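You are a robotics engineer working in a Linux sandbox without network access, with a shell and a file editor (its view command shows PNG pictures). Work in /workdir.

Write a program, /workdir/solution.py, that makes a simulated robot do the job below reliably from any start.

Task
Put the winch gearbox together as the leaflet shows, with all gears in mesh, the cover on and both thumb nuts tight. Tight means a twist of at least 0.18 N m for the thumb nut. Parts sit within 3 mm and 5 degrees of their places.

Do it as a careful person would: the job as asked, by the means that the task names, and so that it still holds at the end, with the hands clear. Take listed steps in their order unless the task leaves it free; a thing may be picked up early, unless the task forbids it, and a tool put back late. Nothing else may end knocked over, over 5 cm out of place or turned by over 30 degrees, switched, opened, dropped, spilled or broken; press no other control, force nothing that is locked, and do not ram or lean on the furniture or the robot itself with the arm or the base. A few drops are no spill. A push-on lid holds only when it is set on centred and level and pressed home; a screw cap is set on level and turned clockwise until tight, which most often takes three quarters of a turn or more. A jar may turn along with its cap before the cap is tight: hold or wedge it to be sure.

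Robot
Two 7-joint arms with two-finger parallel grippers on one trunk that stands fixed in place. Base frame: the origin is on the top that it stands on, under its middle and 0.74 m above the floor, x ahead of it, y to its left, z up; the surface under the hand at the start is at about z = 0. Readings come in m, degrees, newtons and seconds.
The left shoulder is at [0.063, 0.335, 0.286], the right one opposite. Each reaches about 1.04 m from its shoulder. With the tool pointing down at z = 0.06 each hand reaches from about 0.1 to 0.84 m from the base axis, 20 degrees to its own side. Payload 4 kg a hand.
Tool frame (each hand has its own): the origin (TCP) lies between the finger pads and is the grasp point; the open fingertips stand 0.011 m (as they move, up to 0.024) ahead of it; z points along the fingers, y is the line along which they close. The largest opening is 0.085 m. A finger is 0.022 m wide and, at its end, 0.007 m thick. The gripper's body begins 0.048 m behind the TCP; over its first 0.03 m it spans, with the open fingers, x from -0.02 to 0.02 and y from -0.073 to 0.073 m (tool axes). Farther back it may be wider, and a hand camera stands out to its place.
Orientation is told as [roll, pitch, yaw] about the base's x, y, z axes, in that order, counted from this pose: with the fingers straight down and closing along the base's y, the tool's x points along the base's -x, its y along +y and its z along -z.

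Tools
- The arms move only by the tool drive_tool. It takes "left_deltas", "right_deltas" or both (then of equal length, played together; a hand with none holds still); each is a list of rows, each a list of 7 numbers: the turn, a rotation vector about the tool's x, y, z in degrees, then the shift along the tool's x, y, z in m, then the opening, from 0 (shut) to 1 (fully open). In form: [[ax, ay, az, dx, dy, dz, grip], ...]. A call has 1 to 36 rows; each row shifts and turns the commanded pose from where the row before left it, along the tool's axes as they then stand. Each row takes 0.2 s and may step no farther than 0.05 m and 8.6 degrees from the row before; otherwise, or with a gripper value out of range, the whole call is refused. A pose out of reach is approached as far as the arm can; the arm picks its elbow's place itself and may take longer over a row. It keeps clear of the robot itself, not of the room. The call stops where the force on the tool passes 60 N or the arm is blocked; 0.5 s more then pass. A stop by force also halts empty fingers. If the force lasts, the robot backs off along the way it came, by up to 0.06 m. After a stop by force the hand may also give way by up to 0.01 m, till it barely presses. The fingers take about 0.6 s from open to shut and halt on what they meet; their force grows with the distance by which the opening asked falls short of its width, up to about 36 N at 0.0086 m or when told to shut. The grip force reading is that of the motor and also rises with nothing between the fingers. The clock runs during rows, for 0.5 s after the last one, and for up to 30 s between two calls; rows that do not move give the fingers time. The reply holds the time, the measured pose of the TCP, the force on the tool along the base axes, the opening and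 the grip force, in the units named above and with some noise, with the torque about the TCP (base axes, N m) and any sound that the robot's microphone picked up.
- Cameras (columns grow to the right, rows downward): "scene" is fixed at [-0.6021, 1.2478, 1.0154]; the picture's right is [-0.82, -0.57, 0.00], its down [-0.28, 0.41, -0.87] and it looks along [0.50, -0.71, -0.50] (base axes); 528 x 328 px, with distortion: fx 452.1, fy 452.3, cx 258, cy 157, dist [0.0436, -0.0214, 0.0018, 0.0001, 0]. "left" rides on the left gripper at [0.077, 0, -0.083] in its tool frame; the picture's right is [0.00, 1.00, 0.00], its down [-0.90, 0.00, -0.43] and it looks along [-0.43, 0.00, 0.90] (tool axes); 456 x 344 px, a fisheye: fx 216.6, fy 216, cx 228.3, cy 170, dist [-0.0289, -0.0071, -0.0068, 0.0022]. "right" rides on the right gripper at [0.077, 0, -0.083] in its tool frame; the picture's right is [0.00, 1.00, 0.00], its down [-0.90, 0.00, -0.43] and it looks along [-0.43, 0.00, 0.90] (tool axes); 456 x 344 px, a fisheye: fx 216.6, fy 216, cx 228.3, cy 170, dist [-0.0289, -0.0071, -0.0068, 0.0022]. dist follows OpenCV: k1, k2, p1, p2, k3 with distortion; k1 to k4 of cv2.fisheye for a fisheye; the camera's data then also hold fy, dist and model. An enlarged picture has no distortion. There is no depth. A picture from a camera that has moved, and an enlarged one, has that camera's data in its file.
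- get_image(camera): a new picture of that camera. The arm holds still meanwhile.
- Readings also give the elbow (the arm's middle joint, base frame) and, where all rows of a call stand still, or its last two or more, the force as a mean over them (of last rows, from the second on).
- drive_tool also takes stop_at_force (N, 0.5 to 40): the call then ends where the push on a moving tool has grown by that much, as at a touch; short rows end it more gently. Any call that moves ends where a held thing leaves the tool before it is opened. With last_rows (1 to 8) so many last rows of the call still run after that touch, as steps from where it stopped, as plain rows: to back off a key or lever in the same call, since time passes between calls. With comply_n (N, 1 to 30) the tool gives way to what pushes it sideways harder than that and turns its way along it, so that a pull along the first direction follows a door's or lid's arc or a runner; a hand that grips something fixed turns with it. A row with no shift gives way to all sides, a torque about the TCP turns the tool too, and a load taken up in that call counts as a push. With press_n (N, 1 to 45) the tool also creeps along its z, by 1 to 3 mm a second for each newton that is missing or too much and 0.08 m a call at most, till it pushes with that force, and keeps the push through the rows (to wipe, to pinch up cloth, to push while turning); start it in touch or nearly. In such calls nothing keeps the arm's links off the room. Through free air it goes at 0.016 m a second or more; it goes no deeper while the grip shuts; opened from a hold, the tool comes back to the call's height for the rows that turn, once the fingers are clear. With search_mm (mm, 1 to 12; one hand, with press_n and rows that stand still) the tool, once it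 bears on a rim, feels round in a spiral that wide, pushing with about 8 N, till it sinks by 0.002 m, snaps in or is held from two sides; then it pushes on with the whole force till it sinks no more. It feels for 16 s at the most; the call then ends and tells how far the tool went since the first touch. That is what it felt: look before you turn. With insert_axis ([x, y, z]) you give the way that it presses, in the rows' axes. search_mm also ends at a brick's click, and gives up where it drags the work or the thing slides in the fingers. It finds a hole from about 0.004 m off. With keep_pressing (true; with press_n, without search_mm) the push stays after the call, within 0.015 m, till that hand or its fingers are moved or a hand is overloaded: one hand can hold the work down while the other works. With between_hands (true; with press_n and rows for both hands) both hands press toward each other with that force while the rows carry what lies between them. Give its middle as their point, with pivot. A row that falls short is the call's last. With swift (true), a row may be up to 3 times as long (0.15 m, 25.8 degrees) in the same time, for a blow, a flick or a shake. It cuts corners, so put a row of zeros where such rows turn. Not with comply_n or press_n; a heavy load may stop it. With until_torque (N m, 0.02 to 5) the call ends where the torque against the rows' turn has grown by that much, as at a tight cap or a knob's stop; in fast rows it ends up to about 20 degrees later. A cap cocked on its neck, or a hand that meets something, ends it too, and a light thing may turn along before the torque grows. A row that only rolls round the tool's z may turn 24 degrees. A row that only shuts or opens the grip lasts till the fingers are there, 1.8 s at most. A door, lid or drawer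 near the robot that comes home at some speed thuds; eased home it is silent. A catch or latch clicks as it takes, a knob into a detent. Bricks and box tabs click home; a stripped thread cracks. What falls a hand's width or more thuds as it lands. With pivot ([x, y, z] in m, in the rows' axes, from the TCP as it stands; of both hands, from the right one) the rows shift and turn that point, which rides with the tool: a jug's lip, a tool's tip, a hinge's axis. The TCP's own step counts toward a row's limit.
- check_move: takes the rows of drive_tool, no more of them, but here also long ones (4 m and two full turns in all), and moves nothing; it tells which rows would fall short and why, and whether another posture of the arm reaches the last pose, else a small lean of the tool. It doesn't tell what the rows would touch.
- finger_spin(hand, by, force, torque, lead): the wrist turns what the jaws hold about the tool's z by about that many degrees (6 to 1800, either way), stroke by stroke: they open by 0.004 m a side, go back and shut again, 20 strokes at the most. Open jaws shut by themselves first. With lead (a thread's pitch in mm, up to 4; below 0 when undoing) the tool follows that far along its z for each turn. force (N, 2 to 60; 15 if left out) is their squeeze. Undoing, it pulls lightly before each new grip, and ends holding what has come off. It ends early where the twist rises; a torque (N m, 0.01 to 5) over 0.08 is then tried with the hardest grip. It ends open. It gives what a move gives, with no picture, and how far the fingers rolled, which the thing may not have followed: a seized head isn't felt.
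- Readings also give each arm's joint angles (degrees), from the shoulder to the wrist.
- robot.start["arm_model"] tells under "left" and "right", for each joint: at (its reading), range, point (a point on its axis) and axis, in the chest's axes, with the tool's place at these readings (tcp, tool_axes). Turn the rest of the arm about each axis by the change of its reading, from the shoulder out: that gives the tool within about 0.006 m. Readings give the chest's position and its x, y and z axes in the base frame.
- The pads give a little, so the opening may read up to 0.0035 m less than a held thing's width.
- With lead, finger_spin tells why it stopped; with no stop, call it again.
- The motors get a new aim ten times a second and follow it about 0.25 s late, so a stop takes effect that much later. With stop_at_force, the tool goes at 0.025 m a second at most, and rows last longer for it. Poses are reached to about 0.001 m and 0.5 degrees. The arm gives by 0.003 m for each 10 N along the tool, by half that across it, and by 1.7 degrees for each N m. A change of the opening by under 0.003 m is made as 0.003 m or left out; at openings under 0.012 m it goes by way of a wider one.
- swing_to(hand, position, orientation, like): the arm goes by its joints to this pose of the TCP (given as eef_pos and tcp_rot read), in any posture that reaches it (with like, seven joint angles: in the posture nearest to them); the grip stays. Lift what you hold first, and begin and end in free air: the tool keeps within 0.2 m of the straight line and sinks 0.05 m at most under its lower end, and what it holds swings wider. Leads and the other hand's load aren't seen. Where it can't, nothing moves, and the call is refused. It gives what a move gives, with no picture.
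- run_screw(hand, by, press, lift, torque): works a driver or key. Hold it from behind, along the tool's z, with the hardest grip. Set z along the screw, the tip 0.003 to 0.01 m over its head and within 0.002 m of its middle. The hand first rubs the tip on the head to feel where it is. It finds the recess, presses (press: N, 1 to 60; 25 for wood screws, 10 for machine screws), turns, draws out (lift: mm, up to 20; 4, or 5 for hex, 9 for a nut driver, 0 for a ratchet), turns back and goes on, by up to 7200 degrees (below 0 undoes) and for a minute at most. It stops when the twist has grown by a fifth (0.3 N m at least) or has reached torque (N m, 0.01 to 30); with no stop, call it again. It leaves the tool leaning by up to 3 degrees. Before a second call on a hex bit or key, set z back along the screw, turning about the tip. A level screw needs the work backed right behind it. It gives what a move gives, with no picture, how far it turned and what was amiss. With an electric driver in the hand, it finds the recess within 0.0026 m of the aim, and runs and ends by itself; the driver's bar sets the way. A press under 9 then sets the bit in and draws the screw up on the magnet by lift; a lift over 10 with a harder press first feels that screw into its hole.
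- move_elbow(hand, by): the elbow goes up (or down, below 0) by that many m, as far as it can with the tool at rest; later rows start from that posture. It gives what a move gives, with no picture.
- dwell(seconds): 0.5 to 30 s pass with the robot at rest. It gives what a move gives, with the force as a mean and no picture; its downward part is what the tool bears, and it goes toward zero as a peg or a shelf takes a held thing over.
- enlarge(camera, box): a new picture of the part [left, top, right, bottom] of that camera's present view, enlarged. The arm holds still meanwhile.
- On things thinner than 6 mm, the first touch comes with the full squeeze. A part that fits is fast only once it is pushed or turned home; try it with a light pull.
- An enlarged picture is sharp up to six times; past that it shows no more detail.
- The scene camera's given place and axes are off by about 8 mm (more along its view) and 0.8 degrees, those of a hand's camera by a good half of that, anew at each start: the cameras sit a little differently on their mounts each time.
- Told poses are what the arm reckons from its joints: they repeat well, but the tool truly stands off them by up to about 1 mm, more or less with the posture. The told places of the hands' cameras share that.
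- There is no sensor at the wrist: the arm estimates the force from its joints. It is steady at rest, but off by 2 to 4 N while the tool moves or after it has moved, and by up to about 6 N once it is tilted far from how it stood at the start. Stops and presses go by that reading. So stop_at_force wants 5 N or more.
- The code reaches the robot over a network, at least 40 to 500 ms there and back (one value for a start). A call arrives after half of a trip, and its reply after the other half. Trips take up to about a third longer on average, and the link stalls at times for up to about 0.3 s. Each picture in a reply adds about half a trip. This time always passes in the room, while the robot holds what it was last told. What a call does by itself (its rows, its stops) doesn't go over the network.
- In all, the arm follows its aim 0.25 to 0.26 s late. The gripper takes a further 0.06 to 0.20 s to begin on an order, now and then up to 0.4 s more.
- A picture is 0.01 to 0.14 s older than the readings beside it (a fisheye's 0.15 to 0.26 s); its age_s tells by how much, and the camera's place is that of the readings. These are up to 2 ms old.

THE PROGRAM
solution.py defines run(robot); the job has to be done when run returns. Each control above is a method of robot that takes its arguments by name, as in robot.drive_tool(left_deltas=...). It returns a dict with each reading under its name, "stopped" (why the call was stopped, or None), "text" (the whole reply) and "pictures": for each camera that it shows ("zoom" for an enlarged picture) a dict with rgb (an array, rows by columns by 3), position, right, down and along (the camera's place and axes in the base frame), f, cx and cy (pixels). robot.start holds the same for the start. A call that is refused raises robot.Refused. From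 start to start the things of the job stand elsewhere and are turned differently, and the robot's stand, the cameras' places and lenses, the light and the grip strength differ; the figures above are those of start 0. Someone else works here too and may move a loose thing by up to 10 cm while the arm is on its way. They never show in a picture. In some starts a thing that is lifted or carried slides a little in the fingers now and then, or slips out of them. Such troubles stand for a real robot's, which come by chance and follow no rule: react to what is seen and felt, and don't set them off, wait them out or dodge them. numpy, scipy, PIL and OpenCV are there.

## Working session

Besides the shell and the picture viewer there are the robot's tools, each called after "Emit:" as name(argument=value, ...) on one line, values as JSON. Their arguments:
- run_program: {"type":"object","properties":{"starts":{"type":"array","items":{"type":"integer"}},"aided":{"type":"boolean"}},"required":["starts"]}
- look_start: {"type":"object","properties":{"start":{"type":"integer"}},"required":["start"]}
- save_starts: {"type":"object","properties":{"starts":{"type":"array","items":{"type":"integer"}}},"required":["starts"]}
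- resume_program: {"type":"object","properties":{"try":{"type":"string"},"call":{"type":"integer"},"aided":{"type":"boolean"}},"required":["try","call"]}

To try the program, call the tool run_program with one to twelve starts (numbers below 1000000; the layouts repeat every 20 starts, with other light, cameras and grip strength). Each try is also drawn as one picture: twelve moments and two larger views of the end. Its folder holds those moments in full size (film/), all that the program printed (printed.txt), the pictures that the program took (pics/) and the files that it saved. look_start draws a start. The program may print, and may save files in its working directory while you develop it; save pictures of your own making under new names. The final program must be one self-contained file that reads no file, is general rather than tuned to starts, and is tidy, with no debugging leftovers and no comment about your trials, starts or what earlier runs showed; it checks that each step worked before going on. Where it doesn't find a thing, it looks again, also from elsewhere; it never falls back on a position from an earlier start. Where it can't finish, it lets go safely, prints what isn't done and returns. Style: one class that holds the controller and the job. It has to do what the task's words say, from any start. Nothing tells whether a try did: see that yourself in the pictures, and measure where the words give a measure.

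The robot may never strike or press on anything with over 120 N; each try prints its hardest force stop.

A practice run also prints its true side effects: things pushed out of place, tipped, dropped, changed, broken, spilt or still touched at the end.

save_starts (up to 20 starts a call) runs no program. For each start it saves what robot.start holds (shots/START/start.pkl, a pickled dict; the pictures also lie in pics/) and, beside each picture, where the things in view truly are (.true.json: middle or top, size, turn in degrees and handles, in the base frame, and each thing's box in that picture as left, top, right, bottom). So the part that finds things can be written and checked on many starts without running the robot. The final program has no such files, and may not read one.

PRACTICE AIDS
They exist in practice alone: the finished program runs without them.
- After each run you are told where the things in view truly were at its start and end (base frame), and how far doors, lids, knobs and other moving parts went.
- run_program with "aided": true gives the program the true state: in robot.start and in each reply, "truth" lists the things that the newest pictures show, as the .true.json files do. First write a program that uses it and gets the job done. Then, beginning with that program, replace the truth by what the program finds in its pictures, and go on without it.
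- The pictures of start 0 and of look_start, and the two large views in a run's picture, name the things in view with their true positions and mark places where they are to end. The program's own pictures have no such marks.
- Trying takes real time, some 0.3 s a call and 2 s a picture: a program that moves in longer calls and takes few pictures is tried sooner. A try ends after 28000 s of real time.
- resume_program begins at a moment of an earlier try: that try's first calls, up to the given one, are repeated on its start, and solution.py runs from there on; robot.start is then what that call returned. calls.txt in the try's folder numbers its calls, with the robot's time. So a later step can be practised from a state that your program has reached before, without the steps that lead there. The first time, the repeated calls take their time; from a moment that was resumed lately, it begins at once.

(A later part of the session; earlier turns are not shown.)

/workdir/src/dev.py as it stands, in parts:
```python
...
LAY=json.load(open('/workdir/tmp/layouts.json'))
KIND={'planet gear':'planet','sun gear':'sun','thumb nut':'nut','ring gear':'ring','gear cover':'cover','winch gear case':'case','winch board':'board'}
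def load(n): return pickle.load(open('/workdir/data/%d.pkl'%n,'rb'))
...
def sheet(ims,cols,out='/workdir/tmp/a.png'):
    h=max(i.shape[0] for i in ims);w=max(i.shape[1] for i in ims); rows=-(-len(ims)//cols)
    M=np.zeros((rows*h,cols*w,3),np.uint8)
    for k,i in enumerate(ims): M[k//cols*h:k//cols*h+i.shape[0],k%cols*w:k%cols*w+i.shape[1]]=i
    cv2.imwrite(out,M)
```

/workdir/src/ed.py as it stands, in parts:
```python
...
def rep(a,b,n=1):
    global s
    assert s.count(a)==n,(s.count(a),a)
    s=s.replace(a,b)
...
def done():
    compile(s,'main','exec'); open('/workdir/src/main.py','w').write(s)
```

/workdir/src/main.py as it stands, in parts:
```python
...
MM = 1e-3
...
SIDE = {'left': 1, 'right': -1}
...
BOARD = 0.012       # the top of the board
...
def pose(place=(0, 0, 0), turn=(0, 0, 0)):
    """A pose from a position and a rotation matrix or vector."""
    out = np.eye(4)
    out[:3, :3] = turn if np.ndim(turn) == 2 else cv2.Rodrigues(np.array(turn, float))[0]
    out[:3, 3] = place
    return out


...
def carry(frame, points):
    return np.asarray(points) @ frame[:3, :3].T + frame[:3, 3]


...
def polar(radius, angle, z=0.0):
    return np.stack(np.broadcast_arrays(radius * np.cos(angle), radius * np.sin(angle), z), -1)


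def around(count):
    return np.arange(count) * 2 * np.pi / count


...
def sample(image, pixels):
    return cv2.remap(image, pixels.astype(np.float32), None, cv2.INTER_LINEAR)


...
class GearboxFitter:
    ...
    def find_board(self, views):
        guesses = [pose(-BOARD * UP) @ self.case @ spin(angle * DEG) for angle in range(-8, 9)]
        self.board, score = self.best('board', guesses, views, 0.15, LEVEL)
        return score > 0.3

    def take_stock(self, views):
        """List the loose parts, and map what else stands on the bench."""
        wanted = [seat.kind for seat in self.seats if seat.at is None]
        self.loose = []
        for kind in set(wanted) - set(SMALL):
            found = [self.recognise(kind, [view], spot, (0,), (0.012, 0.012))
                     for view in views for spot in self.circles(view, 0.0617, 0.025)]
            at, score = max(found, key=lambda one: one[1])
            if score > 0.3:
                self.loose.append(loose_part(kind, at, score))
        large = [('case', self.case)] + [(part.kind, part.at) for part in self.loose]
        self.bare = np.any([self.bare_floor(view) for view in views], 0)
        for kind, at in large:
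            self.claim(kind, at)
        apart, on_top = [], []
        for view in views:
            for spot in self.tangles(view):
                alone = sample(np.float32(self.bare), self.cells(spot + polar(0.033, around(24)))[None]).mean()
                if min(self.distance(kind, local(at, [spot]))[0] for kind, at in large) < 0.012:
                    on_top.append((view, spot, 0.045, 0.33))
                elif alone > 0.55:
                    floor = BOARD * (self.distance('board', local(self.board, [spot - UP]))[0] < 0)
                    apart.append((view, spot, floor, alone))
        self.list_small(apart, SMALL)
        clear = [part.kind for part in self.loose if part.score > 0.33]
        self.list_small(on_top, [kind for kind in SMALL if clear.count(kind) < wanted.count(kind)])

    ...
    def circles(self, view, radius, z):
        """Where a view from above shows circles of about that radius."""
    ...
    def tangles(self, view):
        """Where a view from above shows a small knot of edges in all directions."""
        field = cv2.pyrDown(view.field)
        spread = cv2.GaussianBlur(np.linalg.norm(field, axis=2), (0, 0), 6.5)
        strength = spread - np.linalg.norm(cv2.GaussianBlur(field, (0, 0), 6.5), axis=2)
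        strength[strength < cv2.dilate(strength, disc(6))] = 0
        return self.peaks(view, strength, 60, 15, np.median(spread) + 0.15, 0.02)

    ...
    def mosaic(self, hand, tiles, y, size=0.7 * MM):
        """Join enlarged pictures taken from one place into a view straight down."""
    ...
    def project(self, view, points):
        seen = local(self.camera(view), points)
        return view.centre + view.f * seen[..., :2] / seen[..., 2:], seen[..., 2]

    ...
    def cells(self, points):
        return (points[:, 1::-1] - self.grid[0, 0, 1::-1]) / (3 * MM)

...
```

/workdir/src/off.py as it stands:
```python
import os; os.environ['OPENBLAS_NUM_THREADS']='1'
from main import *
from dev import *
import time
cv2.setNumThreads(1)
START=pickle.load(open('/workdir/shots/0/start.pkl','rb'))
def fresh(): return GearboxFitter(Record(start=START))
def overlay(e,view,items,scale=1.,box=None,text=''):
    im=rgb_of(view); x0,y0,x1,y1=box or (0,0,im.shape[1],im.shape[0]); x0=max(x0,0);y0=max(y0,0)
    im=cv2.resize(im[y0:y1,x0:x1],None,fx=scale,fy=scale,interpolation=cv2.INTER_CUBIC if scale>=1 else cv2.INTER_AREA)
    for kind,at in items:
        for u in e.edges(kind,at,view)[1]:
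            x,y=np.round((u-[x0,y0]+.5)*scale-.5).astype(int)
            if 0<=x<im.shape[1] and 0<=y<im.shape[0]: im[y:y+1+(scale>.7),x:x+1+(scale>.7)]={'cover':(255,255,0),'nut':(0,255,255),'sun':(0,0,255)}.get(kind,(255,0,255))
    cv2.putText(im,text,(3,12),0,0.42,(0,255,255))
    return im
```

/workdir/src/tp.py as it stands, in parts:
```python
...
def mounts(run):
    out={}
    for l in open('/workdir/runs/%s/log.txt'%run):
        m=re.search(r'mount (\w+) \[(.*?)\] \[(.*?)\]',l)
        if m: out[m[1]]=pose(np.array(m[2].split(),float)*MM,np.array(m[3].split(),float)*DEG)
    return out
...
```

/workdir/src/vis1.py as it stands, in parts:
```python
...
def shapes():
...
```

```bash
cd /workdir; sed -n 830,1250p src/main.py
```

```text
        grain = max(8 * float(np.median((xx + yy)[::3, ::3])), 0.02)
        return Record(hand=hand, told=told, swivel=np.eye(4), f=f, centre=np.array(centre, float), image=image,
                      grain=grain, tensor=cv2.merge([xx, 2 * xy, yy]), blockers=[], coarse={},
                      field=cv2.merge([xx - yy, 2 * xy]) / (xx + yy + grain)[..., None])

    def camera(self, view):
        return view.told @ self.mount[view.hand] @ view.swivel

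    def project(self, view, points):
        seen = local(self.camera(view), points)
        return view.centre + view.f * seen[..., :2] / seen[..., 2:], seen[..., 2]

    @staticmethod
    def rays(view, pixels):
        """The lines of sight of pixels, in the axes of the camera on its mount."""
        flat = (pixels - view.centre) / view.f
        return np.concatenate([flat, np.ones_like(flat[..., :1])], -1) @ view.swivel[:3, :3].T

    def on_plane(self, view, pixel, z):
        camera = view.told @ self.mount[view.hand]
        ray = camera[:3, :3] @ self.rays(view, pixel)
        return camera[:3, 3] + ray * (z - camera[2, 3]) / ray[2]

    # ---------------------------------------------------------------- fitting shapes to pictures

    @staticmethod
    def hidden(points, eye, solids, inset=0.4 * MM):
        """Which points have one of the tubes between them and the eye."""
        x, y, inner, outer, bottom, top = solids.T[:, :, None]
        dx, dy, dz = (eye - points).T
        a, b = ((z - points[:, 2]) / (dz + 1e-9) for z in (bottom + inset, top - inset))
        first, last = np.maximum(np.minimum(a, b), 0), np.minimum(np.maximum(a, b), 1)
        ox, oy = points[:, 0] - x, points[:, 1] - y
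        nearest = np.clip(-(ox * dx + oy * dy) / (dx * dx + dy * dy + 1e-12), first, last)
        least, one, two = ((ox + t * dx) ** 2 + (oy + t * dy) ** 2 for t in (nearest, first, last))
        through = (np.maximum(one, two) < (inner + inset) ** 2) & (inner > 0)
        return ((first < last) & (least < (outer - inset) ** 2) & ~through).any(0)

    def edges(self, kind, at, view, blocked=True):
        """A shape's edges as a view would show them: points, pixels, normals and depths."""
        shape, eye = self.shapes[kind], self.camera(view)[:3, 3]
        seen_from = local(at, eye)
        points, tangents = [shape.points], [shape.tangents]
        for x, y, _, radius, bottom, top in shape.walls:
            dx, dy = seen_from[0] - x, seen_from[1] - y
            if np.hypot(dx, dy) > radius + 0.15 * abs(seen_from[2]):
                angles = np.arctan2(dy, dx) + np.array([[-1], [1]]) * np.arccos(radius / np.hypot(dx, dy))
                outline = polar(radius, angles, np.arange(bottom + shape.step / 2, top, shape.step)).reshape(-1, 3)
                points.append(outline + [x, y, 0])
                tangents.append(np.broadcast_to(UP, outline.shape))
        points, tangents = np.vstack(points), np.vstack(tangents)
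        keep = ~self.hidden(points, seen_from, shape.solids)
        points, placed = points[keep], carry(at, points[keep])
        pixels, depth = self.project(view, placed)
        along = self.project(view, carry(at, points + tangents[keep] * MM))[0] - pixels
        keep = ((depth > 0.02) & (pixels > 3).all(1) & (pixels < np.array(view.field.shape[1::-1]) - 4).all(1)
                & (np.linalg.norm(along, axis=1) * depth / view.f > 0.3 * MM))
        for frame, solids in view.blockers if blocked else ():
            keep &= ~self.hidden(local(frame, placed), local(frame, eye), solids)
        return points[keep], pixels[keep], unit(along[keep])[:, ::-1] * [1, -1], depth[keep]

    def score(self, kind, at, views):
        """How well the pictures' edges run along those of a shape, from 0 to 1."""
        total, count = 0.0, 0.1 * len(self.shapes[kind].points) * len(views)
        seen = 0
        for view in views:
            _, pixels, normals, _ = self.edges(kind, at, view)
            if len(pixels):
                total += (sample(view.field, pixels[None])[0] * doubled(normals)).sum()
                seen += len(pixels)
        return float(total / max(seen, count))

    def match(self, kind, at, view, reach):
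        """For points on a shape's edges, the planes of sight through the nearest edges in a view."""
        points, pixels, normals, depth = self.edges(kind, at, view)
        if len(points) == 0:
            return points, points, depth, depth
        size = np.median(depth) / view.f
        span = max(reach / size, 1.5)
        steps = np.arange(-int(span) - 2, int(span) + 3)
        xx, xy, yy = sample(view.tensor, pixels[:, None] + normals[:, None] * steps[:, None]).transpose(2, 0, 1)
        nx, ny = normals.T[:, :, None]
        across = np.maximum(xx * nx * nx + xy * nx * ny + yy * ny * ny, 0)
        slope = np.sqrt(across)
        clean = np.maximum(2 * across - xx - yy, 0) / (xx + yy + view.grain)
        before, here, after = slope[:, :-2], slope[:, 1:-1], slope[:, 2:]
        weight = clean[:, 1:-1] * (here >= before) * (here > after)
        pick = np.arange(len(points)), (weight * np.sqrt(here) * np.exp(-(steps[1:-1] / span) ** 2)).argmax(1)
        between = 0.5 * (before - after)[pick] / ((before - 2 * here + after)[pick] - 1e-9)
        found = pixels + normals * (steps[1:-1][pick[1]] + between.clip(-0.5, 0.5))[:, None]
        planes = unit(np.cross(self.rays(view, found), self.rays(view, found + normals[:, ::-1] * [1, -1])))
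        return points, planes, weight[pick], np.full(len(points), max(size, 0.2 * MM))

    def adjust(self, at, views, matches, reach, slack, moved, pivot=None):
        """One robust step of a pose toward its matches; a slack of twelve moves the mount too."""
        slack = np.pad(slack, (0, 12 - len(slack)))
        pivot = pose(at[:3, 3]) if pivot is None else pivot
        rows, errors = [], []
        for view, (points, planes, _, _) in zip(views, matches):
            camera = view.told @ self.mount[view.hand]
            seen, about = local(camera, carry(at, points)), local(pivot, carry(at, points))
            normals = planes @ camera[:3, :3].T @ pivot[:3, :3]
            rows.append(np.hstack([normals, np.cross(about, normals), -planes, np.cross(planes, seen)]))
            errors.append((planes * seen).sum(1))
        rows, errors = np.vstack(rows) * slack, np.concatenate(errors)
        weights, sizes = (np.concatenate([match[k] for match in matches]) for k in (2, 3))
        step = np.zeros(12)
        for _ in range(4):
            misfit = (errors + rows @ step) / np.maximum(0.4 * reach, 0.6 * sizes)
            weighted = rows.T * (0.3 * weights / (1 + misfit ** 2) / sizes ** 2)
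            step = -np.linalg.solve(weighted @ rows + np.eye(12), weighted @ errors + moved)
        moved += step
        step *= slack
        self.mount[views[0].hand] = self.mount[views[0].hand] @ pose(step[6:9], step[9:])
        return pivot @ pose(step[:3], step[3:6]) @ np.linalg.inv(pivot) @ at

    def fit(self, kind, at, views, slack, pivot=None):
        moved = np.zeros(12)
        for reach in np.geomspace(1.6 * self.shapes[kind].step, 0.5 * MM, 6):
            matches = [self.match(kind, at, view, reach) for view in views]
            at = self.adjust(at, views, matches, reach, slack, moved, pivot)
        return at

    def search(self, kind, guesses, views, span, keep):
        """The best of some guesses near one place, each slid about by a span (level, upright)."""
        step, middle = self.shapes[kind].step, carry(guesses[0], self.shapes[kind].middle)
        wide, high = (np.arange(-count, count + 1) * step for count in np.round(np.append(span, 0)[:2] / step / [1, 2]))
        shifts = np.stack(np.meshgrid(wide, wide, 2 * high, indexing='ij'), -1).reshape(len(wide), -1, 3)
        totals, counts = np.zeros((len(guesses), *shifts.shape[:2])), np.ones(len(guesses))
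        for view in views:
            centre, depth = self.project(view, middle)
            zoom = min(round(max(depth, 0.05) / view.f / step, 2), 1.0)
            if zoom not in view.coarse:
                small = cv2.resize(view.field, None, fx=zoom, fy=zoom, interpolation=cv2.INTER_AREA)
                view.coarse[zoom] = cv2.GaussianBlur(small, (0, 0), 0.6)
            slides = (self.project(view, middle + shifts)[0] - centre) * zoom
            half = min(int(np.abs(slides).max()) + 1, 50)
            padded = np.pad(view.coarse[zoom], ((half, half + 1), (half, half + 1), (0, 0)))
            windows = np.lib.stride_tricks.sliding_window_view(padded, (2 * half + 1, 2 * half + 1, 2))[:, :, 0]
            for k, at in enumerate(guesses):
                _, pixels, normals, _ = self.edges(kind, at, view, blocked=len(guesses) < 10)
                x, y = ((pixels + 0.5) * zoom).astype(int).T
                agreement = (windows[y, x].reshape(len(x), (2 * half + 1) ** 2, 2) @ doubled(normals)[:, :, None]).sum(0)
                totals[k] += sample(agreement.reshape(2 * half + 1, -1), slides + half)
                counts[k] += len(x)
        totals = totals.reshape(len(guesses), -1)
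        order = np.argsort(-totals.max(1) / np.sqrt(counts))[:keep]
        return [pose(shifts.reshape(-1, 3)[totals[k].argmax()]) @ guesses[k] for k in order]

    def best(self, kind, guesses, views, span, slack, pivot=None):
        """The pose that fits best, starting from some guesses, with its score."""
        fits = [self.fit(kind, at, views, slack, pivot) for at in self.search(kind, guesses, views, span, 4)]
        return max(((at, self.score(kind, at, views)) for at in fits), key=lambda one: one[1])

    def turned(self, kind, at):
        """A pose in all turns about its axis that look different."""
        shape = self.shapes[kind]
        return [at @ spin(angle / max(shape.teeth, 1)) for angle in around(shape.phases)]

    def recognise(self, kind, views, point, tilts, span, depth=4 * MM):
        """The best pose of a part whose middle is near a point, with its score."""
        shape = self.shapes[kind]
        guesses = [pose(point, polar(angle * DEG, toward)) @ pose(-shape.middle) for angle in tilts
                   for toward in around(max(1, round(24 * np.sin(angle * DEG))))]
        if shape.teeth:
            guesses = self.search(kind, guesses, views, span, 8 if kind in SMALL else 2)
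            guesses, span = [guess for at in guesses for guess in self.turned(kind, at)], 2 * shape.step
        return self.best(kind, guesses, views, span, [4 * MM, 4 * MM, depth] + [10 * DEG] * 3)

    # ---------------------------------------------------------------- planning

    def distance(self, kind, points):
        """About how far points, in a shape's own frame, lie outside it."""
        shape = self.shapes[kind]
        gaps = (np.abs(points * [1, 1, 0]) + points * UP - shape.slab).max(1) if shape.slab is not None else np.inf
        for x, y, inner, outer, bottom, top in shape.solids:
            radius = np.hypot(points[:, 0] - x, points[:, 1] - y)
            bore = inner - radius if inner > 0.01 else -1
            gaps = np.minimum(gaps, np.maximum(np.maximum(radius - outer, bore),
                                               np.maximum(points[:, 2] - top, bottom - points[:, 2])))
        return gaps

    def lowest(self, kind, at):
        return carry(at, self.shapes[kind].points)[:, 2].min()

    def cells(self, points):
        return (points[:, 1::-1] - self.grid[0, 0, 1::-1]) / (3 * MM)

    def clutter_gap(self, points):
        """How far points keep from the other things on the bench, taken as the taller the broader."""
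        room = sample(self.room, self.cells(points).clip(0, np.array(self.room.shape[::-1]) - 1)[None])[0]
        height = np.clip(0.065 + 3 * (-room - 0.03), 0.065, 0.28)
        return np.maximum(room, points[:, 2] - height).min()

    @staticmethod
    def hull(gap):
        """Points on the outside of the gripper and its camera, in the tool's frame."""
        pads = [(x, side * (gap / 2 + out), z) for x in np.linspace(-0.011, 0.011, 5) for side in (-1, 1)
                for z, thick in ((TIP, 0.007), (0.016, 0.0075), (0.008, 0.0085), (-0.004, 0.013), (-0.015, 0.02))
                for out in (0, thick)]
        links = product((-0.014, 0, 0.014), (-gap / 2 - 0.03, gap / 2 + 0.03), [-0.03])
        body = product((-0.02, 0.02), np.linspace(-0.073, 0.073, 11), (-0.048, -0.078))
        camera = product(np.linspace(0.045, 0.105, 6), np.linspace(-0.025, 0.025, 5), (-0.068, -0.11))
        wrist = product((-0.085, 0.085), (-0.045, 0.045), (-0.15, -0.2))
        return np.array([*pads, *links, *body, *camera, *wrist])

    def arm(self, hand, tools):
        """The way from the shoulder to the wrist."""
        return tools[..., :3, 3] - WRIST * tools[..., :3, 2] - self.shoulder[hand]

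    def bearing(self, hand, tools):
        x, y, _ = self.arm(hand, tools).T
        return np.arctan2(y, x)

    def wind(self, hand, tools):
        """How far the wrist is turned from having its camera point away from the shoulder."""
        return wrap(heading(tools @ FLIP) - self.bearing(hand, tools))

    def strain(self, hand, tools):
        """How awkward poses are for an arm; infinite where they are plainly out of reach."""
        arm, wind, leaning = self.arm(hand, tools), np.abs(self.wind(hand, tools)), tilt(tools @ FLIP)
        reach, mast, other = (np.linalg.norm(way, axis=-1) for way in (
            arm, (arm + self.shoulder[hand])[..., :2], self.arm(OTHER[hand], tools)[..., :2]))
        squeeze = np.minimum(mast - 0.15, other - 0.2)
        cost = ((wind / (110 * DEG)) ** 2 + (leaning / (35 * DEG)) ** 2 + np.maximum(0.28 - reach, 0) / 0.03
                + np.maximum(reach - 0.5, 0) / 0.2 + np.maximum(0.04 - squeeze, 0) / 0.04)
        within = (reach > 0.255) & (reach < 0.71) & (squeeze > 0) & (wind < 165 * DEG) & (leaning < 51 * DEG)
        return np.where(within, cost, np.inf)

    def costs(self, hand, options):
        tools = np.reshape([option.tool for option in options], (-1, 4, 4))
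        return self.strain(hand, tools) + [option.cost for option in options]

    def crowding(self, tool, gap, part):
        """A cost for how near the gripper comes to things; the part to be taken may be close."""
        points = carry(tool, self.hull(gap))
        things = [('case', self.case), ('board', self.board)]
        things += [(other.kind, other.at) for other in self.loose
                   if other is not part and other.score > 0.33 and np.linalg.norm((other.at - tool)[:3, 3]) < 0.25]
        gaps = np.array([self.distance(kind, local(at, points)).min() for kind, at in things])
        own = self.distance(part.kind, local(part.at, points)).min() if part else 1
        firm = np.append(gaps, [points[:, 2].min(), own])
        loose = np.append(gaps, max(self.clutter_gap(points), -0.01))
        return 20 * np.maximum(1.5 - firm / MM, 0).sum() + 3 * (np.maximum(1 - loose / 0.008, 0) ** 2).sum()

    def choose(self, hand, options, part=None):
        """The cheapest option that keeps clear of things and that the arm can reach."""
        queue = [(cost, k, False) for k, cost in enumerate(self.costs(hand, options))]
        heapq.heapify(queue)
        refused = []
        while queue and queue[0][0] < 60 and len(refused) < 20:
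            cost, k, weighed = heapq.heappop(queue)
            tool = options[k].tool
            if not weighed:
                heapq.heappush(queue, (cost + self.crowding(tool, options[k].gap, part), k, True))
            elif not any(np.abs(tool - other).max() < 0.1 for other in refused):
                if self.reachable(hand, tool):
                    return options[k]
                refused.append(tool)
        return None

    def grasps(self, part):
        """Ways to take a part; one that is not along its axis costs setting it down again."""
        shape, options, azimuths = self.shapes[part.kind], [], around(36)
        turns = part.at @ np.array([spin(azimuth) for azimuth in azimuths])
        ears = 3 * np.cos(azimuths) ** 2 * (part.kind == 'cover')
        for grip, angle in product(shape.grips, np.arange(-14, 15) * 10 * DEG):
            offset, width, low, high = grip
            turn = pose((0, offset, (low + high) / 2), (0, angle, 0)) @ FLIP
            possible = tilt(turns @ turn @ FLIP) < 51 * DEG
            square = width == shape.grips[0][1] and abs(angle) < 11 * DEG
            cost = abs(angle) / (10 * DEG) if square else 4 + 2 * (angle / (60 * DEG)) ** 2 + (angle > 35 * DEG)
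            contact = np.outer(np.linspace(-0.5, 0.5, 9) * (high - low), turn[2, :3])
            shifts = product(np.array([0] if square else [0, -4, 4, -8, 8]) * MM,
                             (high - low) / 2 - np.array([2.5, 4, 0.5]) * MM)
            for k, (aside, depth) in enumerate(shifts if possible.any() else ()):
                x, _, z = (contact - [aside, 0, depth]).T
                slight = max(0.65 - ((np.abs(x) < 9.5 * MM) & (z < -0.5 * MM)).mean(), 0)
                tools = turns[possible] @ turn @ pose((aside, 0, depth - TIP))
                options += [Record(cost=cost + 0.1 * k + 4 * slight + extra, grip=grip, gap=width + 0.015, tool=tool)
                            for tool, extra in zip(tools, ears[possible])]
        return options

    def effort(self, hand, part, seat):
        """Roughly how hard it is for this arm to take a part and bring it to its seat."""
        over = pointing_down(carry(self.case, seat.place) + 0.04 * UP, 0)
        take = self.costs(hand, self.grasps(part)).min(initial=20)
        return take + min(self.strain(hand, over), 3) - 2 * SIDE[hand] * part.at[1, 3]

    def standings(self, gap, taken):
        """Ways to set the held part down on the board, clear of the other things."""
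        hand, kind = self.hold.hand, self.hold.kind
        spots = carry(self.board, [(x, y, BOARD + 0.01) for x in np.arange(-0.12, 0.121, 0.02)
                                   for y in np.arange(-0.36, 0.361, 0.02)])
        radius = self.shapes[kind].radius
        free = np.minimum(-self.distance('board', local(self.board, spots - UP)) + 0.01,
                          sample(self.room, self.cells(spots)[None])[0])
        for thing, at in [('case', self.case)] + [(part.kind, part.at) for part in self.loose]:
            free = np.minimum(free, self.distance(thing, local(at, spots)))
        for spot in taken:
            free = np.minimum(free, np.linalg.norm(spots - spot, axis=1) - 0.05)
        reach = np.linalg.norm(spots[:, :2] - self.shoulder[hand][:2], axis=1)
        costs = (np.maximum(radius + 0.04 - free, 0) / 0.01 + np.maximum(np.abs(reach - 0.42) - 0.12, 0) / 0.02
                 + np.linalg.norm(spots[:, :2] - self.tool(hand)[:2, 3], axis=1) / 0.2)
        options, hull = [], self.hull(gap)
        for k, azimuth, limit in product([k for k in np.argsort(costs)[:16] if free[k] > radius + 0.005],
                                         around(12), np.array([50, 43, 36, 30]) * DEG):
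            tool = spin(azimuth) @ np.linalg.inv(self.hold.at)
            rest = max(tilt(tool @ FLIP) - limit, 0)
            tool = pose(turn=-unit(lean(tool @ FLIP)) * rest) @ tool
            at = tool @ self.hold.at
            bottom = self.lowest(kind, at)
            drop = max(bottom + 2 * MM - carry(tool, hull)[:, 2].min(), 0)
            middle = carry(at, self.shapes[kind].middle)
            place = [*(spots[k] - middle)[:2], BOARD + drop - bottom]
            options.append(Record(cost=costs[k] + rest / (8 * DEG) + drop / (2 * MM), gap=gap, drop=drop,
                                  tool=pose(place) @ tool))
        return options

    # ---------------------------------------------------------------- moving

    def tool(self, hand):
        roll, pitch, yaw = np.radians(self.now[hand + '_tcp_rot'])
        return (pose(self.now[hand + '_eef_pos'], yaw * UP) @ pose(turn=(0, pitch, 0))
                @ pose(turn=(roll, 0, 0)) @ spin(np.pi) @ FLIP)

    def drive(self, hand, rows, **guard):
        """Play rows with the present opening; whether they ran to their end."""
        for first in range(0, len(rows), 36):
            deltas = [[*map(float, row), float(self.grip[hand])] for row in rows[first:first + 36]]
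            self.now = self.robot.drive_tool(**{hand + '_deltas': deltas}, **guard)
            if self.now['stopped']:
                return False
        return True

    def between(self, hand, start, goal, stride, turn):
        """Poses on a straight way, with the wrist turning the way that does not wind it up."""
        swing = (self.wind(hand, goal) - self.wind(hand, start)
                 + wrap(self.bearing(hand, goal) - self.bearing(hand, start)))
        shift, leaning = goal[:3, 3] - start[:3, 3], lean(goal @ FLIP) - lean(start @ FLIP)
        count = int(max(np.linalg.norm(shift) / stride, (abs(swing) + np.linalg.norm(leaning)) / turn)) + 1
        return [pointing_down(start[:3, 3] + t * shift, heading(start @ FLIP) + t * swing, lean(start @ FLIP) + t * leaning)
                for t in np.arange(1, count + 1) / count]

    def rows(self, hand, stations, stride, turn=8 * DEG, rest=1):
        rows, last = [], self.tool(hand)
        for station in stations:
            for tool in self.between(hand, last, station, stride, turn):
                step, last = np.linalg.inv(last) @ tool, tool
                rows.append([*cv2.Rodrigues(step[:3, :3])[0].ravel() / DEG, *step[:3, 3]])
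            rows += [[0] * 6] * rest
        return rows

    def move(self, hand, *stations, stride=0.035, **guard):
        return self.drive(hand, self.rows(hand, stations, stride) + [[0] * 6], **guard)

    def clear_aloft(self, hand, tool):
        return (np.linalg.norm(self.arm(hand, tool)) > 0.255
                and self.clutter_gap(carry(tool, self.hull(self.grip[hand] * OPENING))) > 0.02)

    def route(self, hand, goal):
        """Stations up, across and down to a goal, no higher than the things and the arm call for."""
        for height in np.arange(CARRY, 0.36, 0.04):
            up, over = (pose(max(height - tool[2, 3], 0) * UP) @ tool for tool in (self.tool(hand), goal))
            if all(self.clear_aloft(hand, tool) for tool in self.between(hand, up, over, 0.04, 25 * DEG)[:-1]):
                break
        return [station for station, end in ((up, self.tool(hand)), (over, goal)) if station[2, 3] > end[2, 3]] + [goal]

    def reachable(self, hand, goal):
        rows = self.rows(hand, self.route(hand, goal @ pose(-0.045 * UP)) + [goal], 0.08, 30 * DEG, 0)
        reply = self.robot.check_move(**{hand + '_deltas': [[*map(float, row), 1.0] for row in rows[:36]]})
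        return not any('fall short' in key for key in reply)

    def travel(self, hand, goal):
        """Go to a pose in free air; whether the tool got there."""
        for _ in range(2):
            if not self.move(hand, *self.route(hand, goal)) and self.hold:
                return False
            if np.abs(self.tool(hand) - goal)[:3].max(0) @ [0.05, 0.05, 0.05, 1] < 0.006:
                return True
        return False

    def rise(self, hand, back=0.0):
        """Go up to the carrying height, first drawing the fingers back by so much."""
        clear = self.tool(hand) @ pose(-back * UP)
        self.move(hand, clear, pose(max(CARRY - clear[2, 3], 0) * UP) @ clear, stride=0.012)

    def fingers(self, hand, gap):
        self.grip[hand] = min(gap / OPENING, 1.0)
        self.drive(hand, [[0] * 6])

    def let_go(self, hand, gap):
        self.fingers(hand, gap)
        self.hold = None
        self.rise(hand, 0.022)

    def unwind(self, hand):
        """Lift the tool a little and turn the wrist's last joint to the middle of its range."""
        model = self.robot.start['arm_model'][hand]
        turn = -self.now[hand + '_joint angles'][6] * np.sign(np.dot(model['axis'][6], model['tool_axes'][2]))
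        self.drive(hand, [[0, 0, 0, 0, 0, -0.025]] * 2 + [[0, 0, turn / 10, 0, 0, 0]] * 10 + [[0] * 6])

    def park(self, hand):
        """Bring an arm to its side of the bench, and there into its plain posture."""
        rest = pointing_down((0.33, SIDE[hand] * 0.53, 0.33), 0)
        if np.linalg.norm(self.tool(hand)[:3, 3] - rest[:3, 3]) > 0.02:
            self.travel(hand, rest)
        if np.abs(np.subtract(self.now[hand + '_joint angles'], POSTURE)).max() > 35:
            with suppress(self.robot.Refused):
                self.now = self.robot.swing_to(hand=hand, position=rest[:3, 3].tolist(),
                                               orientation=[0, 0, 180], like=POSTURE)

    def use(self, hand):
        """Clear the bench for one arm, and untwist that arm if it has wound itself up."""
        self.park(OTHER[hand])
        if not self.hold and abs(self.now[hand + '_joint angles'][2]) > 80:
            self.park(hand)


def run(robot):
    GearboxFitter(robot).work()
```

```bash
cd /workdir; cat src/harness.py; cat src/tp.py; cat src/t6.py; cat src/ed.py
```

```text
# ---- development harness (appended to main.py) ----
import os, sys, time, pickle, traceback, functools
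cv2.setNumThreads(1)
OPT = dict(skip_tighten=True, replay=None, upto=0, stop_after=None, limit=7000)
#OPT#
NAMES = {'planet': 'planet gear', 'sun': 'sun gear', 'nut': 'thumb nut', 'ring': 'ring gear', 'cover': 'gear cover', 'case': 'winch gear case', 'board': 'winch board'}
LOG = Record(f=None, depth=0, clock=0.0, calls=0, t0=time.time(), real={})

def say(*a):
    if LOG.f:
        print('%4d %6.1f %4d %s%s' % (LOG.calls, LOG.clock, time.time() - LOG.t0, ' ' * LOG.depth, ' '.join(map(str, a))), file=LOG.f, flush=True)

def pack(reply):
    out = dict(reply)
    if out.get('pictures'):
        out['pictures'] = {k: {**p, 'rgb': cv2.imencode('.png', np.ascontiguousarray(p['rgb']), [cv2.IMWRITE_PNG_COMPRESSION, 1])[1].tobytes()} for k, p in out['pictures'].items()}
    return out

def unpack(reply):
    out = dict(reply)
    if out.get('pictures'):
        out['pictures'] = {k: {**p, 'rgb': cv2.imdecode(np.frombuffer(p['rgb'], np.uint8), cv2.IMREAD_COLOR)} for k, p in out['pictures'].items()}
    return out

def stream(path):
    with open(path, 'rb') as f:
        while True:
            try:
                yield pickle.load(f)
            except EOFError:
                return

class EndOfTape(BaseException):
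    pass

class Tape:
    """Records a live robot; may first replay an earlier record."""
    def __init__(s, live, out, replay=None, upto=0):
        s.live, s.out, s.upto = live, out and open(out, 'wb'), upto
        s.Refused = live.Refused if live else type('Refused', (Exception,), {})
        s.old = stream(replay) if replay else None
        s.start = unpack(next(s.old)[2]) if replay else live.start
        s.truth = list(s.start.get('truth') or [])
        s.hardest = 0
        s.keep('start', {}, s.start)
    def keep(s, name, kw, reply):
        if s.out:
            pickle.dump((name, kw, pack(reply)), s.out); s.out.flush()
    def __getattr__(s, name):
        def call(**kw):
            if s.live and time.time() - LOG.t0 > OPT['limit']:
                raise EndOfTape()
            LOG.real[name] = LOG.real.get(name, 0) - time.time()
            if s.old and (LOG.calls < s.upto or not s.live):
                try:
                    was, _, reply = next(s.old)
                except StopIteration:
                    raise EndOfTape()
                if was != name:
                    say('TAPE MISMATCH', was, name); raise EndOfTape()
                reply = unpack(reply)
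            else:
                try:
                    reply = getattr(s.live, name)(**kw)
                except s.Refused as e:
                    reply = {'refused': str(e)}
            LOG.calls += 1; LOG.real[name] += time.time()
            s.keep(name, kw, reply)
            if 'refused' in reply:
                say('REFUSED', name, reply['refused']); raise s.Refused(reply['refused'])
            LOG.clock = reply.get('clock', LOG.clock)
            if reply.get('truth'):
                s.truth = reply['truth']
            if name == 'check_move':
                if any('fall short' in k for k in reply):
                    say('- check_move:', ' '.join(reply['text'].split())[:230])
            elif name != 'enlarge':
                h = kw.get('hand') or ('left' if 'left_deltas' in kw else 'right')
                extra = [l for l in reply['text'].split('\n') if l.strip() and not l.startswith(('stops so far', 'left_', 'right_', 'clock', 'chest', 'left joints', 'right joints'))]
                guards = {k: v for k, v in kw.items() if not k.endswith('deltas') and k != 'hand'}
                rows = kw.get(h + '_deltas', [])
                if extra or guards or (len(rows) == 1 and kw[h + '_deltas'][0][6] < 0.1) or OPT.get('verbose'):
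                    say('-', name[:6], h[0], len(rows), guards or '', np.round(reply[h + '_eef_pos'], 4).tolist(), 'F', reply[h + '_wrist_force'], 'gap', reply[h + '_finger_gap'], reply[h + '_gripper_force'], ' | '.join(extra)[:300], np.round(reply[h + '_joint angles']).astype(int) if name == 'swing_to' else '')
            return reply
        return call

def brief(v):
    if isinstance(v, np.ndarray) and v.shape == (4, 4):
        down = v[2, 2] < -0.5
        w = v @ FLIP if down else v
        return '[%.4f %.4f %.4f %s%.1f t%.1f]' % (*v[:3, 3], 'az' if down else 'h', heading(w) / DEG, tilt(w) / DEG)
    if isinstance(v, Record):
        if hasattr(v, 'name'): return v.name
        if hasattr(v, 'kind'): return '%s%s s%.2f' % (v.kind, brief(v.at), getattr(v, 'score', 0))
        if hasattr(v, 'tool'): return 'opt c%.1f %s' % (v.cost, brief(v.tool))
        return '.'
    if isinstance(v, (list, tuple)): return '(%s)' % ' '.join(map(brief, v)) if len(v) < 4 else '<%d>' % len(v)
    if isinstance(v, (float, np.floating)): return '%.4f' % v
    if isinstance(v, np.ndarray): return str(np.round(v, 4).tolist())
    return str(v)

class Dev(GearboxFitter):
    def versus(self, kind, at):
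        T = [t for t in self.robot.truth if t['name'] == NAMES[kind]]
        if not T: return ''
        c = carry(at, self.shapes[kind].middle)
        t = min(T, key=lambda t: np.linalg.norm(np.array(t['centre']) - c))
        period = 360 / max(self.shapes[kind].teeth, 1) if kind != 'case' else 180
        return 'TRUE d%s dyaw %.1f tilt %s' % (np.round((c - t['centre']) * 1e3, 1).tolist(), wrap(heading(at) / DEG - t['yaw'], period), t['tilt'])
    def best(self, kind, guesses, views, span, slack, pivot=None):
        at, score = super().best(kind, guesses, views, span, slack, pivot)
        caller = sys._getframe(1)
        while caller.f_back and (caller.f_code.co_name in ('recognise', 'inner') or caller.f_code.co_name.startswith('<')): caller = caller.f_back
        who = caller.f_code.co_name
        if who not in ('list_small', 'take_stock', 'find_case'):
            say('best', who, kind, brief(at), 's%.2f' % score, self.versus(kind, at))
        if OPT.get('hook'): OPT['hook'](self, who, kind, at, score, views)
        return at, score
    def take_stock(self, views):
        super().take_stock(views)
        say('case', brief(self.case), 'board', brief(self.board))
        for part in self.loose: say('loose', brief(part), self.versus(part.kind, part.at))
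    def calibrate(self, hand):
        ok = super().calibrate(hand)
        say('mount', hand, np.round(self.mount[hand][:3, 3] * 1e3, 1), np.round(cv2.Rodrigues(self.mount[hand][:3, :3])[0].ravel() / DEG, 2), 'case', brief(self.case), self.versus('case', self.case))
        return ok
    def in_hand(self):
        ok = super().in_hand()
        if self.hold: say('hold', np.round(self.hold.at[:3, 3] * 1e3, 1), 'lean', np.round(lean(FLIP @ self.hold.at)[:2] / DEG, 1), 'h %.1f' % (heading(FLIP @ self.hold.at) / DEG))
        return ok
    def travel(self, hand, goal):
        ok = super().travel(hand, goal)
        if not ok: say('TRAVEL FAILED', hand, brief(goal), 'at', brief(self.tool(hand)), np.round(self.now[hand + '_joint angles']).tolist())
        return ok
    def tighten(self, seat):
        if not OPT['skip_tighten']: super().tighten(seat)
    def fit_in(self, seat):
        super().fit_in(seat)
        if OPT['stop_after'] == seat.name: raise RuntimeError('dev stop')

def traced(name):
    plain = getattr(Dev, name)
    def inner(self, *a, **k):
        say('>', name, *map(brief, a)); LOG.depth += 1
        try:
            out = plain(self, *a, **k)
        finally:
            LOG.depth -= 1
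        if out is not None: say('<', name, brief(out))
        return out
    setattr(Dev, name, inner)

for _n in 'prepare fit_in pick_up insert come_over seated inspect set_down tighten run_nut clear_hands survey find_case find_board calibrate examine choose let_go'.split():
    if hasattr(Dev, _n): traced(_n)

def run(robot):
    tag = os.path.basename(os.getcwd())
    LOG.f = open('log.txt', 'w')
    say('cwd', os.getcwd())
    try:
        Dev(Tape(robot, 'tape.pkl', OPT['replay'], OPT['upto'])).work()
    except EndOfTape:
        say('TIME LIMIT'); print('dev time limit')
    except Exception:
        say(traceback.format_exc()); print(traceback.format_exc()[-600:])
    import resource
    say('END real %.0f s cpu %.0f s mem %d MB' % (time.time() - LOG.t0, time.process_time(), resource.getrusage(resource.RUSAGE_SELF).ru_maxrss / 1024), {k: int(v) for k, v in LOG.real.items()})
# offline tape tools
import os; os.environ['OPENBLAS_NUM_THREADS']='1'
import sys,time,re
src=open('/workdir/src/main.py').read()+'\n'+open('/workdir/src/harness.py').read()
exec(compile(src,'prog','exec'))
from dev import sheet,rgb_of
def calls(run):
    return list(stream('/workdir/runs/%s/tape.pkl'%run))
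def mounts(run):
    out={}
    for l in open('/workdir/runs/%s/log.txt'%run):
        m=re.search(r'mount (\w+) \[(.*?)\] \[(.*?)\]',l)
        if m: out[m[1]]=pose(np.array(m[2].split(),float)*MM,np.array(m[3].split(),float)*DEG)
    return out
class Still:
    """a robot that serves one recorded picture"""
    def __init__(s,start): s.start=start; s.truth=[]
    def enlarge(s,**k): s.truth=s.reply.get('truth',[]); return s.reply
def session(run):
    C=calls(run); r=Still(unpack(C[0][2])); e=Dev(r); e.mount=mounts(run)
    def view(n):
        assert C[n][0]=='enlarge',C[n][0]
        k=n
        while 'left_eef_pos' not in C[k][2]: k-=1
        e.now=dict(C[k][2]); r.reply=unpack(C[n][2]); h=C[n][1]['camera']
        v=e.look(h,carry(e.tool(h),0.05*UP),0.03); v.truth=r.truth; v.tool=e.tool(h); v.gap=e.now[h+'_finger_gap']
        return v
    return e,C,view
def true_pose(e,v,kind,near):
    t=min([t for t in v.truth if t['name']==NAMES[kind]],key=lambda t:np.linalg.norm(t['centre']-near))
    return pose(t['centre'],UP*t['yaw']*DEG)@pose(-e.shapes[kind].middle),t
def overlay(e,view,items,scale=1.,text=''):
    im=cv2.resize(rgb_of(view),None,fx=scale,fy=scale,interpolation=cv2.INTER_CUBIC if scale>=1 else cv2.INTER_AREA)
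    for kind,at in items:
        for u in e.edges(kind,at,view)[1]:
            x,y=np.round((u+.5)*scale-.5).astype(int)
            if 0<=x<im.shape[1] and 0<=y<im.shape[0]: im[y:y+2,x:x+2]=(255,0,255) if kind!='cover' else (255,255,0)
    cv2.putText(im,text,(3,12),0,0.42,(0,255,255))
    return im
from off import *
M=pickle.load(open('/workdir/data/mounts.pkl','rb'))
ims=[]
for n in map(int,sys.argv[1:]):
    L=load(n); e=fresh(); t=time.time()
    V=[e.mosaic(h,[l['pic'] for l in L if l['tag']=='tile' and l['hand']==h],y) for h,y in(('left',.2),('right',-.32))]
    t1=time.time(); ok=1; t2=time.time()
    T=LAY[n-20]; c=[t for t in T if t['name']=='winch gear case'][0]['centre']
    0 and print(n,'case',ok,np.round((e.case[:2,3]-c[:2])/MM),round(heading(e.case)/DEG),round(max(e.score('case',e.case,[v]) for v in V),2),end=' ')
    e.mount={h:M[n,h] for h in SIDE}; e.case=pose((*c[:2],BOARD)); ok=e.find_board(V); t3=time.time()
    0 and print('board',ok,np.round((e.board[:2,3]-c[:2])/MM+[30,0],1),round(heading(e.board)/DEG,1),round(e.score('board',e.board,V),2),end=' ')
    e.take_stock(V); print(n,'%.1fs'%(time.time()-t3),end='')
    out=[]; left=[t for t in T if KIND.get(t['name']) in SMALL+('ring','cover')]
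    for p in e.loose:
        m=carry(p.at,e.shapes[p.kind].middle); tr=min(T,key=lambda t:np.linalg.norm(m-t['centre'])); d=np.linalg.norm(m-tr['centre'])
        if d<0.02 and tr in left: left.remove(tr); (d>0.007 or p.score<0.5 or KIND[tr['name']]!=p.kind) and out.append('%s%s %.2f %dmm%s'%(p.kind,'' if KIND[tr['name']]==p.kind else '!WRONG',p.score,d/MM,' t%d/%d'%(tilt(p.at)/DEG,tr['tilt']) if tr['tilt'] else ''))
        else: out.append('J%.2f'%p.score+('(%.2f %.2f)'%tuple(m[:2]) if p.score>.33 else ''))
    print('    ',', '.join(out),'MISSED' if left else '',[(t['name'],t['centre'],t['tilt']) for t in left] or '')
    if len(ims)<6:
        ims+=[overlay(e,v,[(p.kind,p.at) for p in e.loose]+[('case',e.case),('board',e.board)],0.42) for v in V]
        ims.append(cv2.cvtColor(np.uint8(np.clip(128+e.room*3000,0,255)*((e.room>0)*.5+.5))[::-1,::-1],cv2.COLOR_GRAY2BGR))
sheet(ims,3)
s=open('/workdir/src/main.py').read()
def rep(a,b,n=1):
    global s
    assert s.count(a)==n,(s.count(a),a)
    s=s.replace(a,b)
def block(start,end,new):
    global s
    assert s.count(start)==1,(s.count(start),start)
    i=s.index(start); j=s.index(end,i)
    s=s[:i]+new+s[j:]
def done():
    compile(s,'main','exec'); open('/workdir/src/main.py','w').write(s)
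```

```bash
cd /workdir/src; time timeout 550 python3 t6.py 20 21 22 23 24 25 26 27 28 29 30 31 32 33 34 35 36 37 38 39 2>&1 | cut -c1-260
```

```text
20 6.6s     nut 0.40 5mm t33/54, J0.25, J0.24, J0.21, J0.18, J0.17  
21 7.0s     J0.29, J0.27, J0.24, J0.17, J0.17, J0.16, J0.16, J0.16  
22 9.9s     sun 0.53 7mm t26/28, planet 0.49 0mm, planet 0.40 8mm t26/28, J0.25, J0.25, J0.24, J0.24, J0.22, J0.21, J0.20, J0.18, J0.16 MISSED [('thumb nut', [0.183, -0.387, 0.02], 0)]
23 8.3s     sun 0.60 7mm t26/30, J0.49(0.46 -0.60), J0.26, J0.26, J0.24, J0.23, J0.20, J0.16  
24 6.2s     planet 0.46 7mm t25/26, J0.26, J0.21, J0.19, J0.19, J0.18  
25 6.6s     nut 0.75 13mm, planet 0.54 13mm, J0.26, J0.26, J0.24, J0.22, J0.20, J0.19, J0.17, J0.15  
26 6.8s     planet 0.53 7mm t23/23, J0.53(0.47 -0.54), J0.26, J0.26, J0.24, J0.20, J0.19  
27 7.5s     planet 0.57 12mm, planet 0.48 2mm, J0.27, J0.23, J0.20, J0.19, J0.16, J0.16  
28 8.8s     planet 0.47 9mm t28/29, J0.29, J0.29, J0.26, J0.26, J0.24, J0.23, J0.21, J0.20, J0.19, J0.17, J0.16  
29 6.5s     planet 0.47 6mm t20/20, planet 0.41 9mm t27/28, J0.27, J0.24, J0.21, J0.20, J0.19, J0.16  
30 5.4s     nut 0.48 5mm t29/54, J0.28, J0.28, J0.19, J0.19, J0.16, J0.15  
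31 8.6s     sun 0.67 13mm, J0.51(0.41 -0.54), planet 0.45 9mm t28/29, J0.25, J0.22, J0.20, J0.19, J0.18, J0.15  
32 6.8s     planet 0.56 13mm, J0.29, J0.22, J0.22  
33 7.4s     nut 0.84 13mm, planet 0.44 6mm t22/19, J0.31, J0.27, J0.19, J0.18  
34 6.6s     planet 0.48 2mm, planet 0.46 7mm t24/27, J0.28, J0.27, J0.22, J0.18, J0.16  
35 12.2s     nut!WRONG 0.28 10mm t23/26, J0.26, J0.23, J0.19, J0.18, J0.16  
36 7.2s     J0.29, J0.21, J0.20, J0.18, J0.18, J0.17, J0.17, J0.16  
37 7.8s     J0.52(0.47 -0.60), planet 0.43 7mm t27/26, J0.42(0.36 0.08), J0.28, J0.26, J0.24, J0.18, J0.17, J0.15  
38 6.3s     planet 0.51 7mm t26/27, planet 0.45 6mm t24/26, J0.27, J0.24, J0.19  
39 6.5s     planet 0.47 1mm, planet 0.41 8mm t27/30, J0.29, J0.26, J0.24, J0.20, J0.19, J0.17  
real	3m5.741s
user	3m0.680s
sys	0m0.949s
```

```bash
cd /workdir/src; cat off.py | head -40; cat > t9.py <<'E'
from off import *
M=pickle.load(open('/workdir/data/mounts.pkl','rb'))
ims=[]
for n in map(int,sys.argv[1:]):
    L=load(n); e=fresh()
    V=[e.mosaic(h,[l['pic'] for l in L if l['tag']=='tile' and l['hand']==h],y) for h,y in(('left',.2),('right',-.32))]
    T=LAY[n-20]; c=[t for t in T if t['name']=='winch gear case'][0]['centre']
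    e.mount={h:M[n,h] for h in SIDE}; e.case=pose((*c[:2],BOARD)); ok=e.find_board(V)
    e.take_stock(V)
    for p in e.loose:
        m=carry(p.at,e.shapes[p.kind].middle); tr=min(T,key=lambda t:np.linalg.norm(m-t['centre'])); d=np.linalg.norm(m-tr['centre'])
        if p.score>0.33 and not (d<0.02 and tr['name'] in KIND):
            print(n,p.kind,round(p.score,2),m.round(3),tr['name'],tr['centre'],round(d,3))
            v=V[int(m[1]<0)]; u=e.project(v,m)[0].astype(int); im=overlay(e,v,[],1.0)
            im=cv2.copyMakeBorder(im,80,80,80,80,0)[u[1]:u[1]+160,u[0]:u[0]+160]; ims.append(cv2.resize(im,None,fx=2,fy=2))
    if n==22:
        m=np.array([0.183,-0.387,0.02]); v=V[1]; u=e.project(v,m)[0].astype(int); im=overlay(e,v,[],1.0)
        im=cv2.copyMakeBorder(im,80,80,80,80,0)[u[1]:u[1]+160,u[0]:u[0]+160]; ims.append(cv2.resize(im,None,fx=2,fy=2))
        for spot in e.tangles(v):
            if np.linalg.norm(spot-m)<0.03:
                alone = sample(np.float32(e.bare), e.cells(spot + polar(0.033, around(24)))[None]).mean()
                rings = spot + polar(np.arange(1, 31, 2)[:, None] * MM, around(36))
                colours = sample(v.image, e.project(v, rings)[0])
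                print('spot',spot,alone,colours[:8].mean(2).min(),np.median(colours[-2:]),(colours[3:8, :, 0] - colours[3:8, :, 2]).mean())
sheet(ims,3)
E
python3 t9.py 22 23 26 31 37
```

```text
import os; os.environ['OPENBLAS_NUM_THREADS']='1'
from main import *
from dev import *
import time
cv2.setNumThreads(1)
START=pickle.load(open('/workdir/shots/0/start.pkl','rb'))
def fresh(): return GearboxFitter(Record(start=START))
def overlay(e,view,items,scale=1.,box=None,text=''):
    im=rgb_of(view); x0,y0,x1,y1=box or (0,0,im.shape[1],im.shape[0]); x0=max(x0,0);y0=max(y0,0)
    im=cv2.resize(im[y0:y1,x0:x1],None,fx=scale,fy=scale,interpolation=cv2.INTER_CUBIC if scale>=1 else cv2.INTER_AREA)
    for kind,at in items:
        for u in e.edges(kind,at,view)[1]:
            x,y=np.round((u-[x0,y0]+.5)*scale-.5).astype(int)
            if 0<=x<im.shape[1] and 0<=y<im.shape[0]: im[y:y+1+(scale>.7),x:x+1+(scale>.7)]={'cover':(255,255,0),'nut':(0,255,255),'sun':(0,0,255)}.get(kind,(255,0,255))
    cv2.putText(im,text,(3,12),0,0.42,(0,255,255))
    return im
spot [ 0.18184357 -0.41039937  0.02      ] 0.9577637 4.063904 4.6860514 -0.06370775
23 nut 0.49 [ 0.464 -0.596  0.007] gear cover [0.352, -0.285, 0.029] 0.332
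26 nut 0.53 [ 0.466 -0.541  0.007] gear cover [0.35, -0.293, 0.029] 0.275
31 nut 0.51 [ 0.411 -0.544  0.008] gear cover [0.256, -0.232, 0.029] 0.349
37 nut 0.52 [ 0.466 -0.597  0.007] gear cover [0.312, -0.294, 0.029] 0.34
37 nut 0.42 [0.359 0.081 0.02 ] ring gear [0.357, 0.15, 0.02] 0.069
```

View /workdir/tmp/a.png

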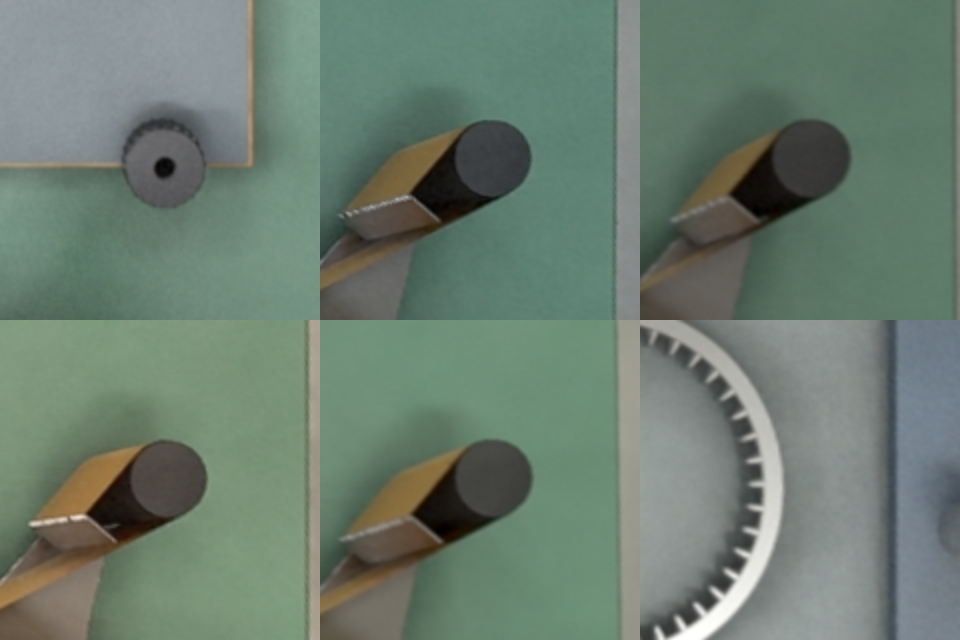

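```bash
cd /workdir/src; python3 - <<'E'
from ed import *
rep("for spot in self.tangles(view):","for spot in self.tangles(view) + self.circles(view, 0.0137, 0.025):")
done()
E
time timeout 550 python3 t6.py 20 22 25 30 35 37 38 2>&1 | cut -c1-260
```

```text
20 5.4s     J0.49(0.47 -0.60), nut 0.40 5mm t33/54, J0.25, J0.24, J0.18, J0.17  
22 7.2s     sun 0.53 7mm t26/28, J0.50(0.46 -0.60), planet 0.49 0mm, planet 0.40 8mm t26/28, J0.25, J0.25, J0.24, J0.22, J0.21, J0.20, J0.18, J0.16  
25 7.4s     nut 0.75 13mm, planet 0.54 13mm, J0.47(0.47 -0.60), J0.26, J0.26, J0.24, J0.22, J0.20, J0.17, J0.15  
30 5.6s     nut 0.48 5mm t29/54, J0.28, J0.28, J0.19, J0.19, J0.16, J0.15  
35 8.6s     nut!WRONG 0.28 10mm t23/26, J0.26, J0.23, J0.19, J0.18, J0.16  
37 7.9s     J0.52(0.47 -0.60), planet 0.43 7mm t26/26, J0.42(0.36 0.08), J0.28, J0.26, J0.24, J0.18, J0.17, J0.15  
38 5.7s     planet 0.51 7mm t26/27, planet 0.45 6mm t24/26, J0.27, J0.24, J0.19  
real	0m57.758s
user	0m57.282s
sys	0m0.424s
```

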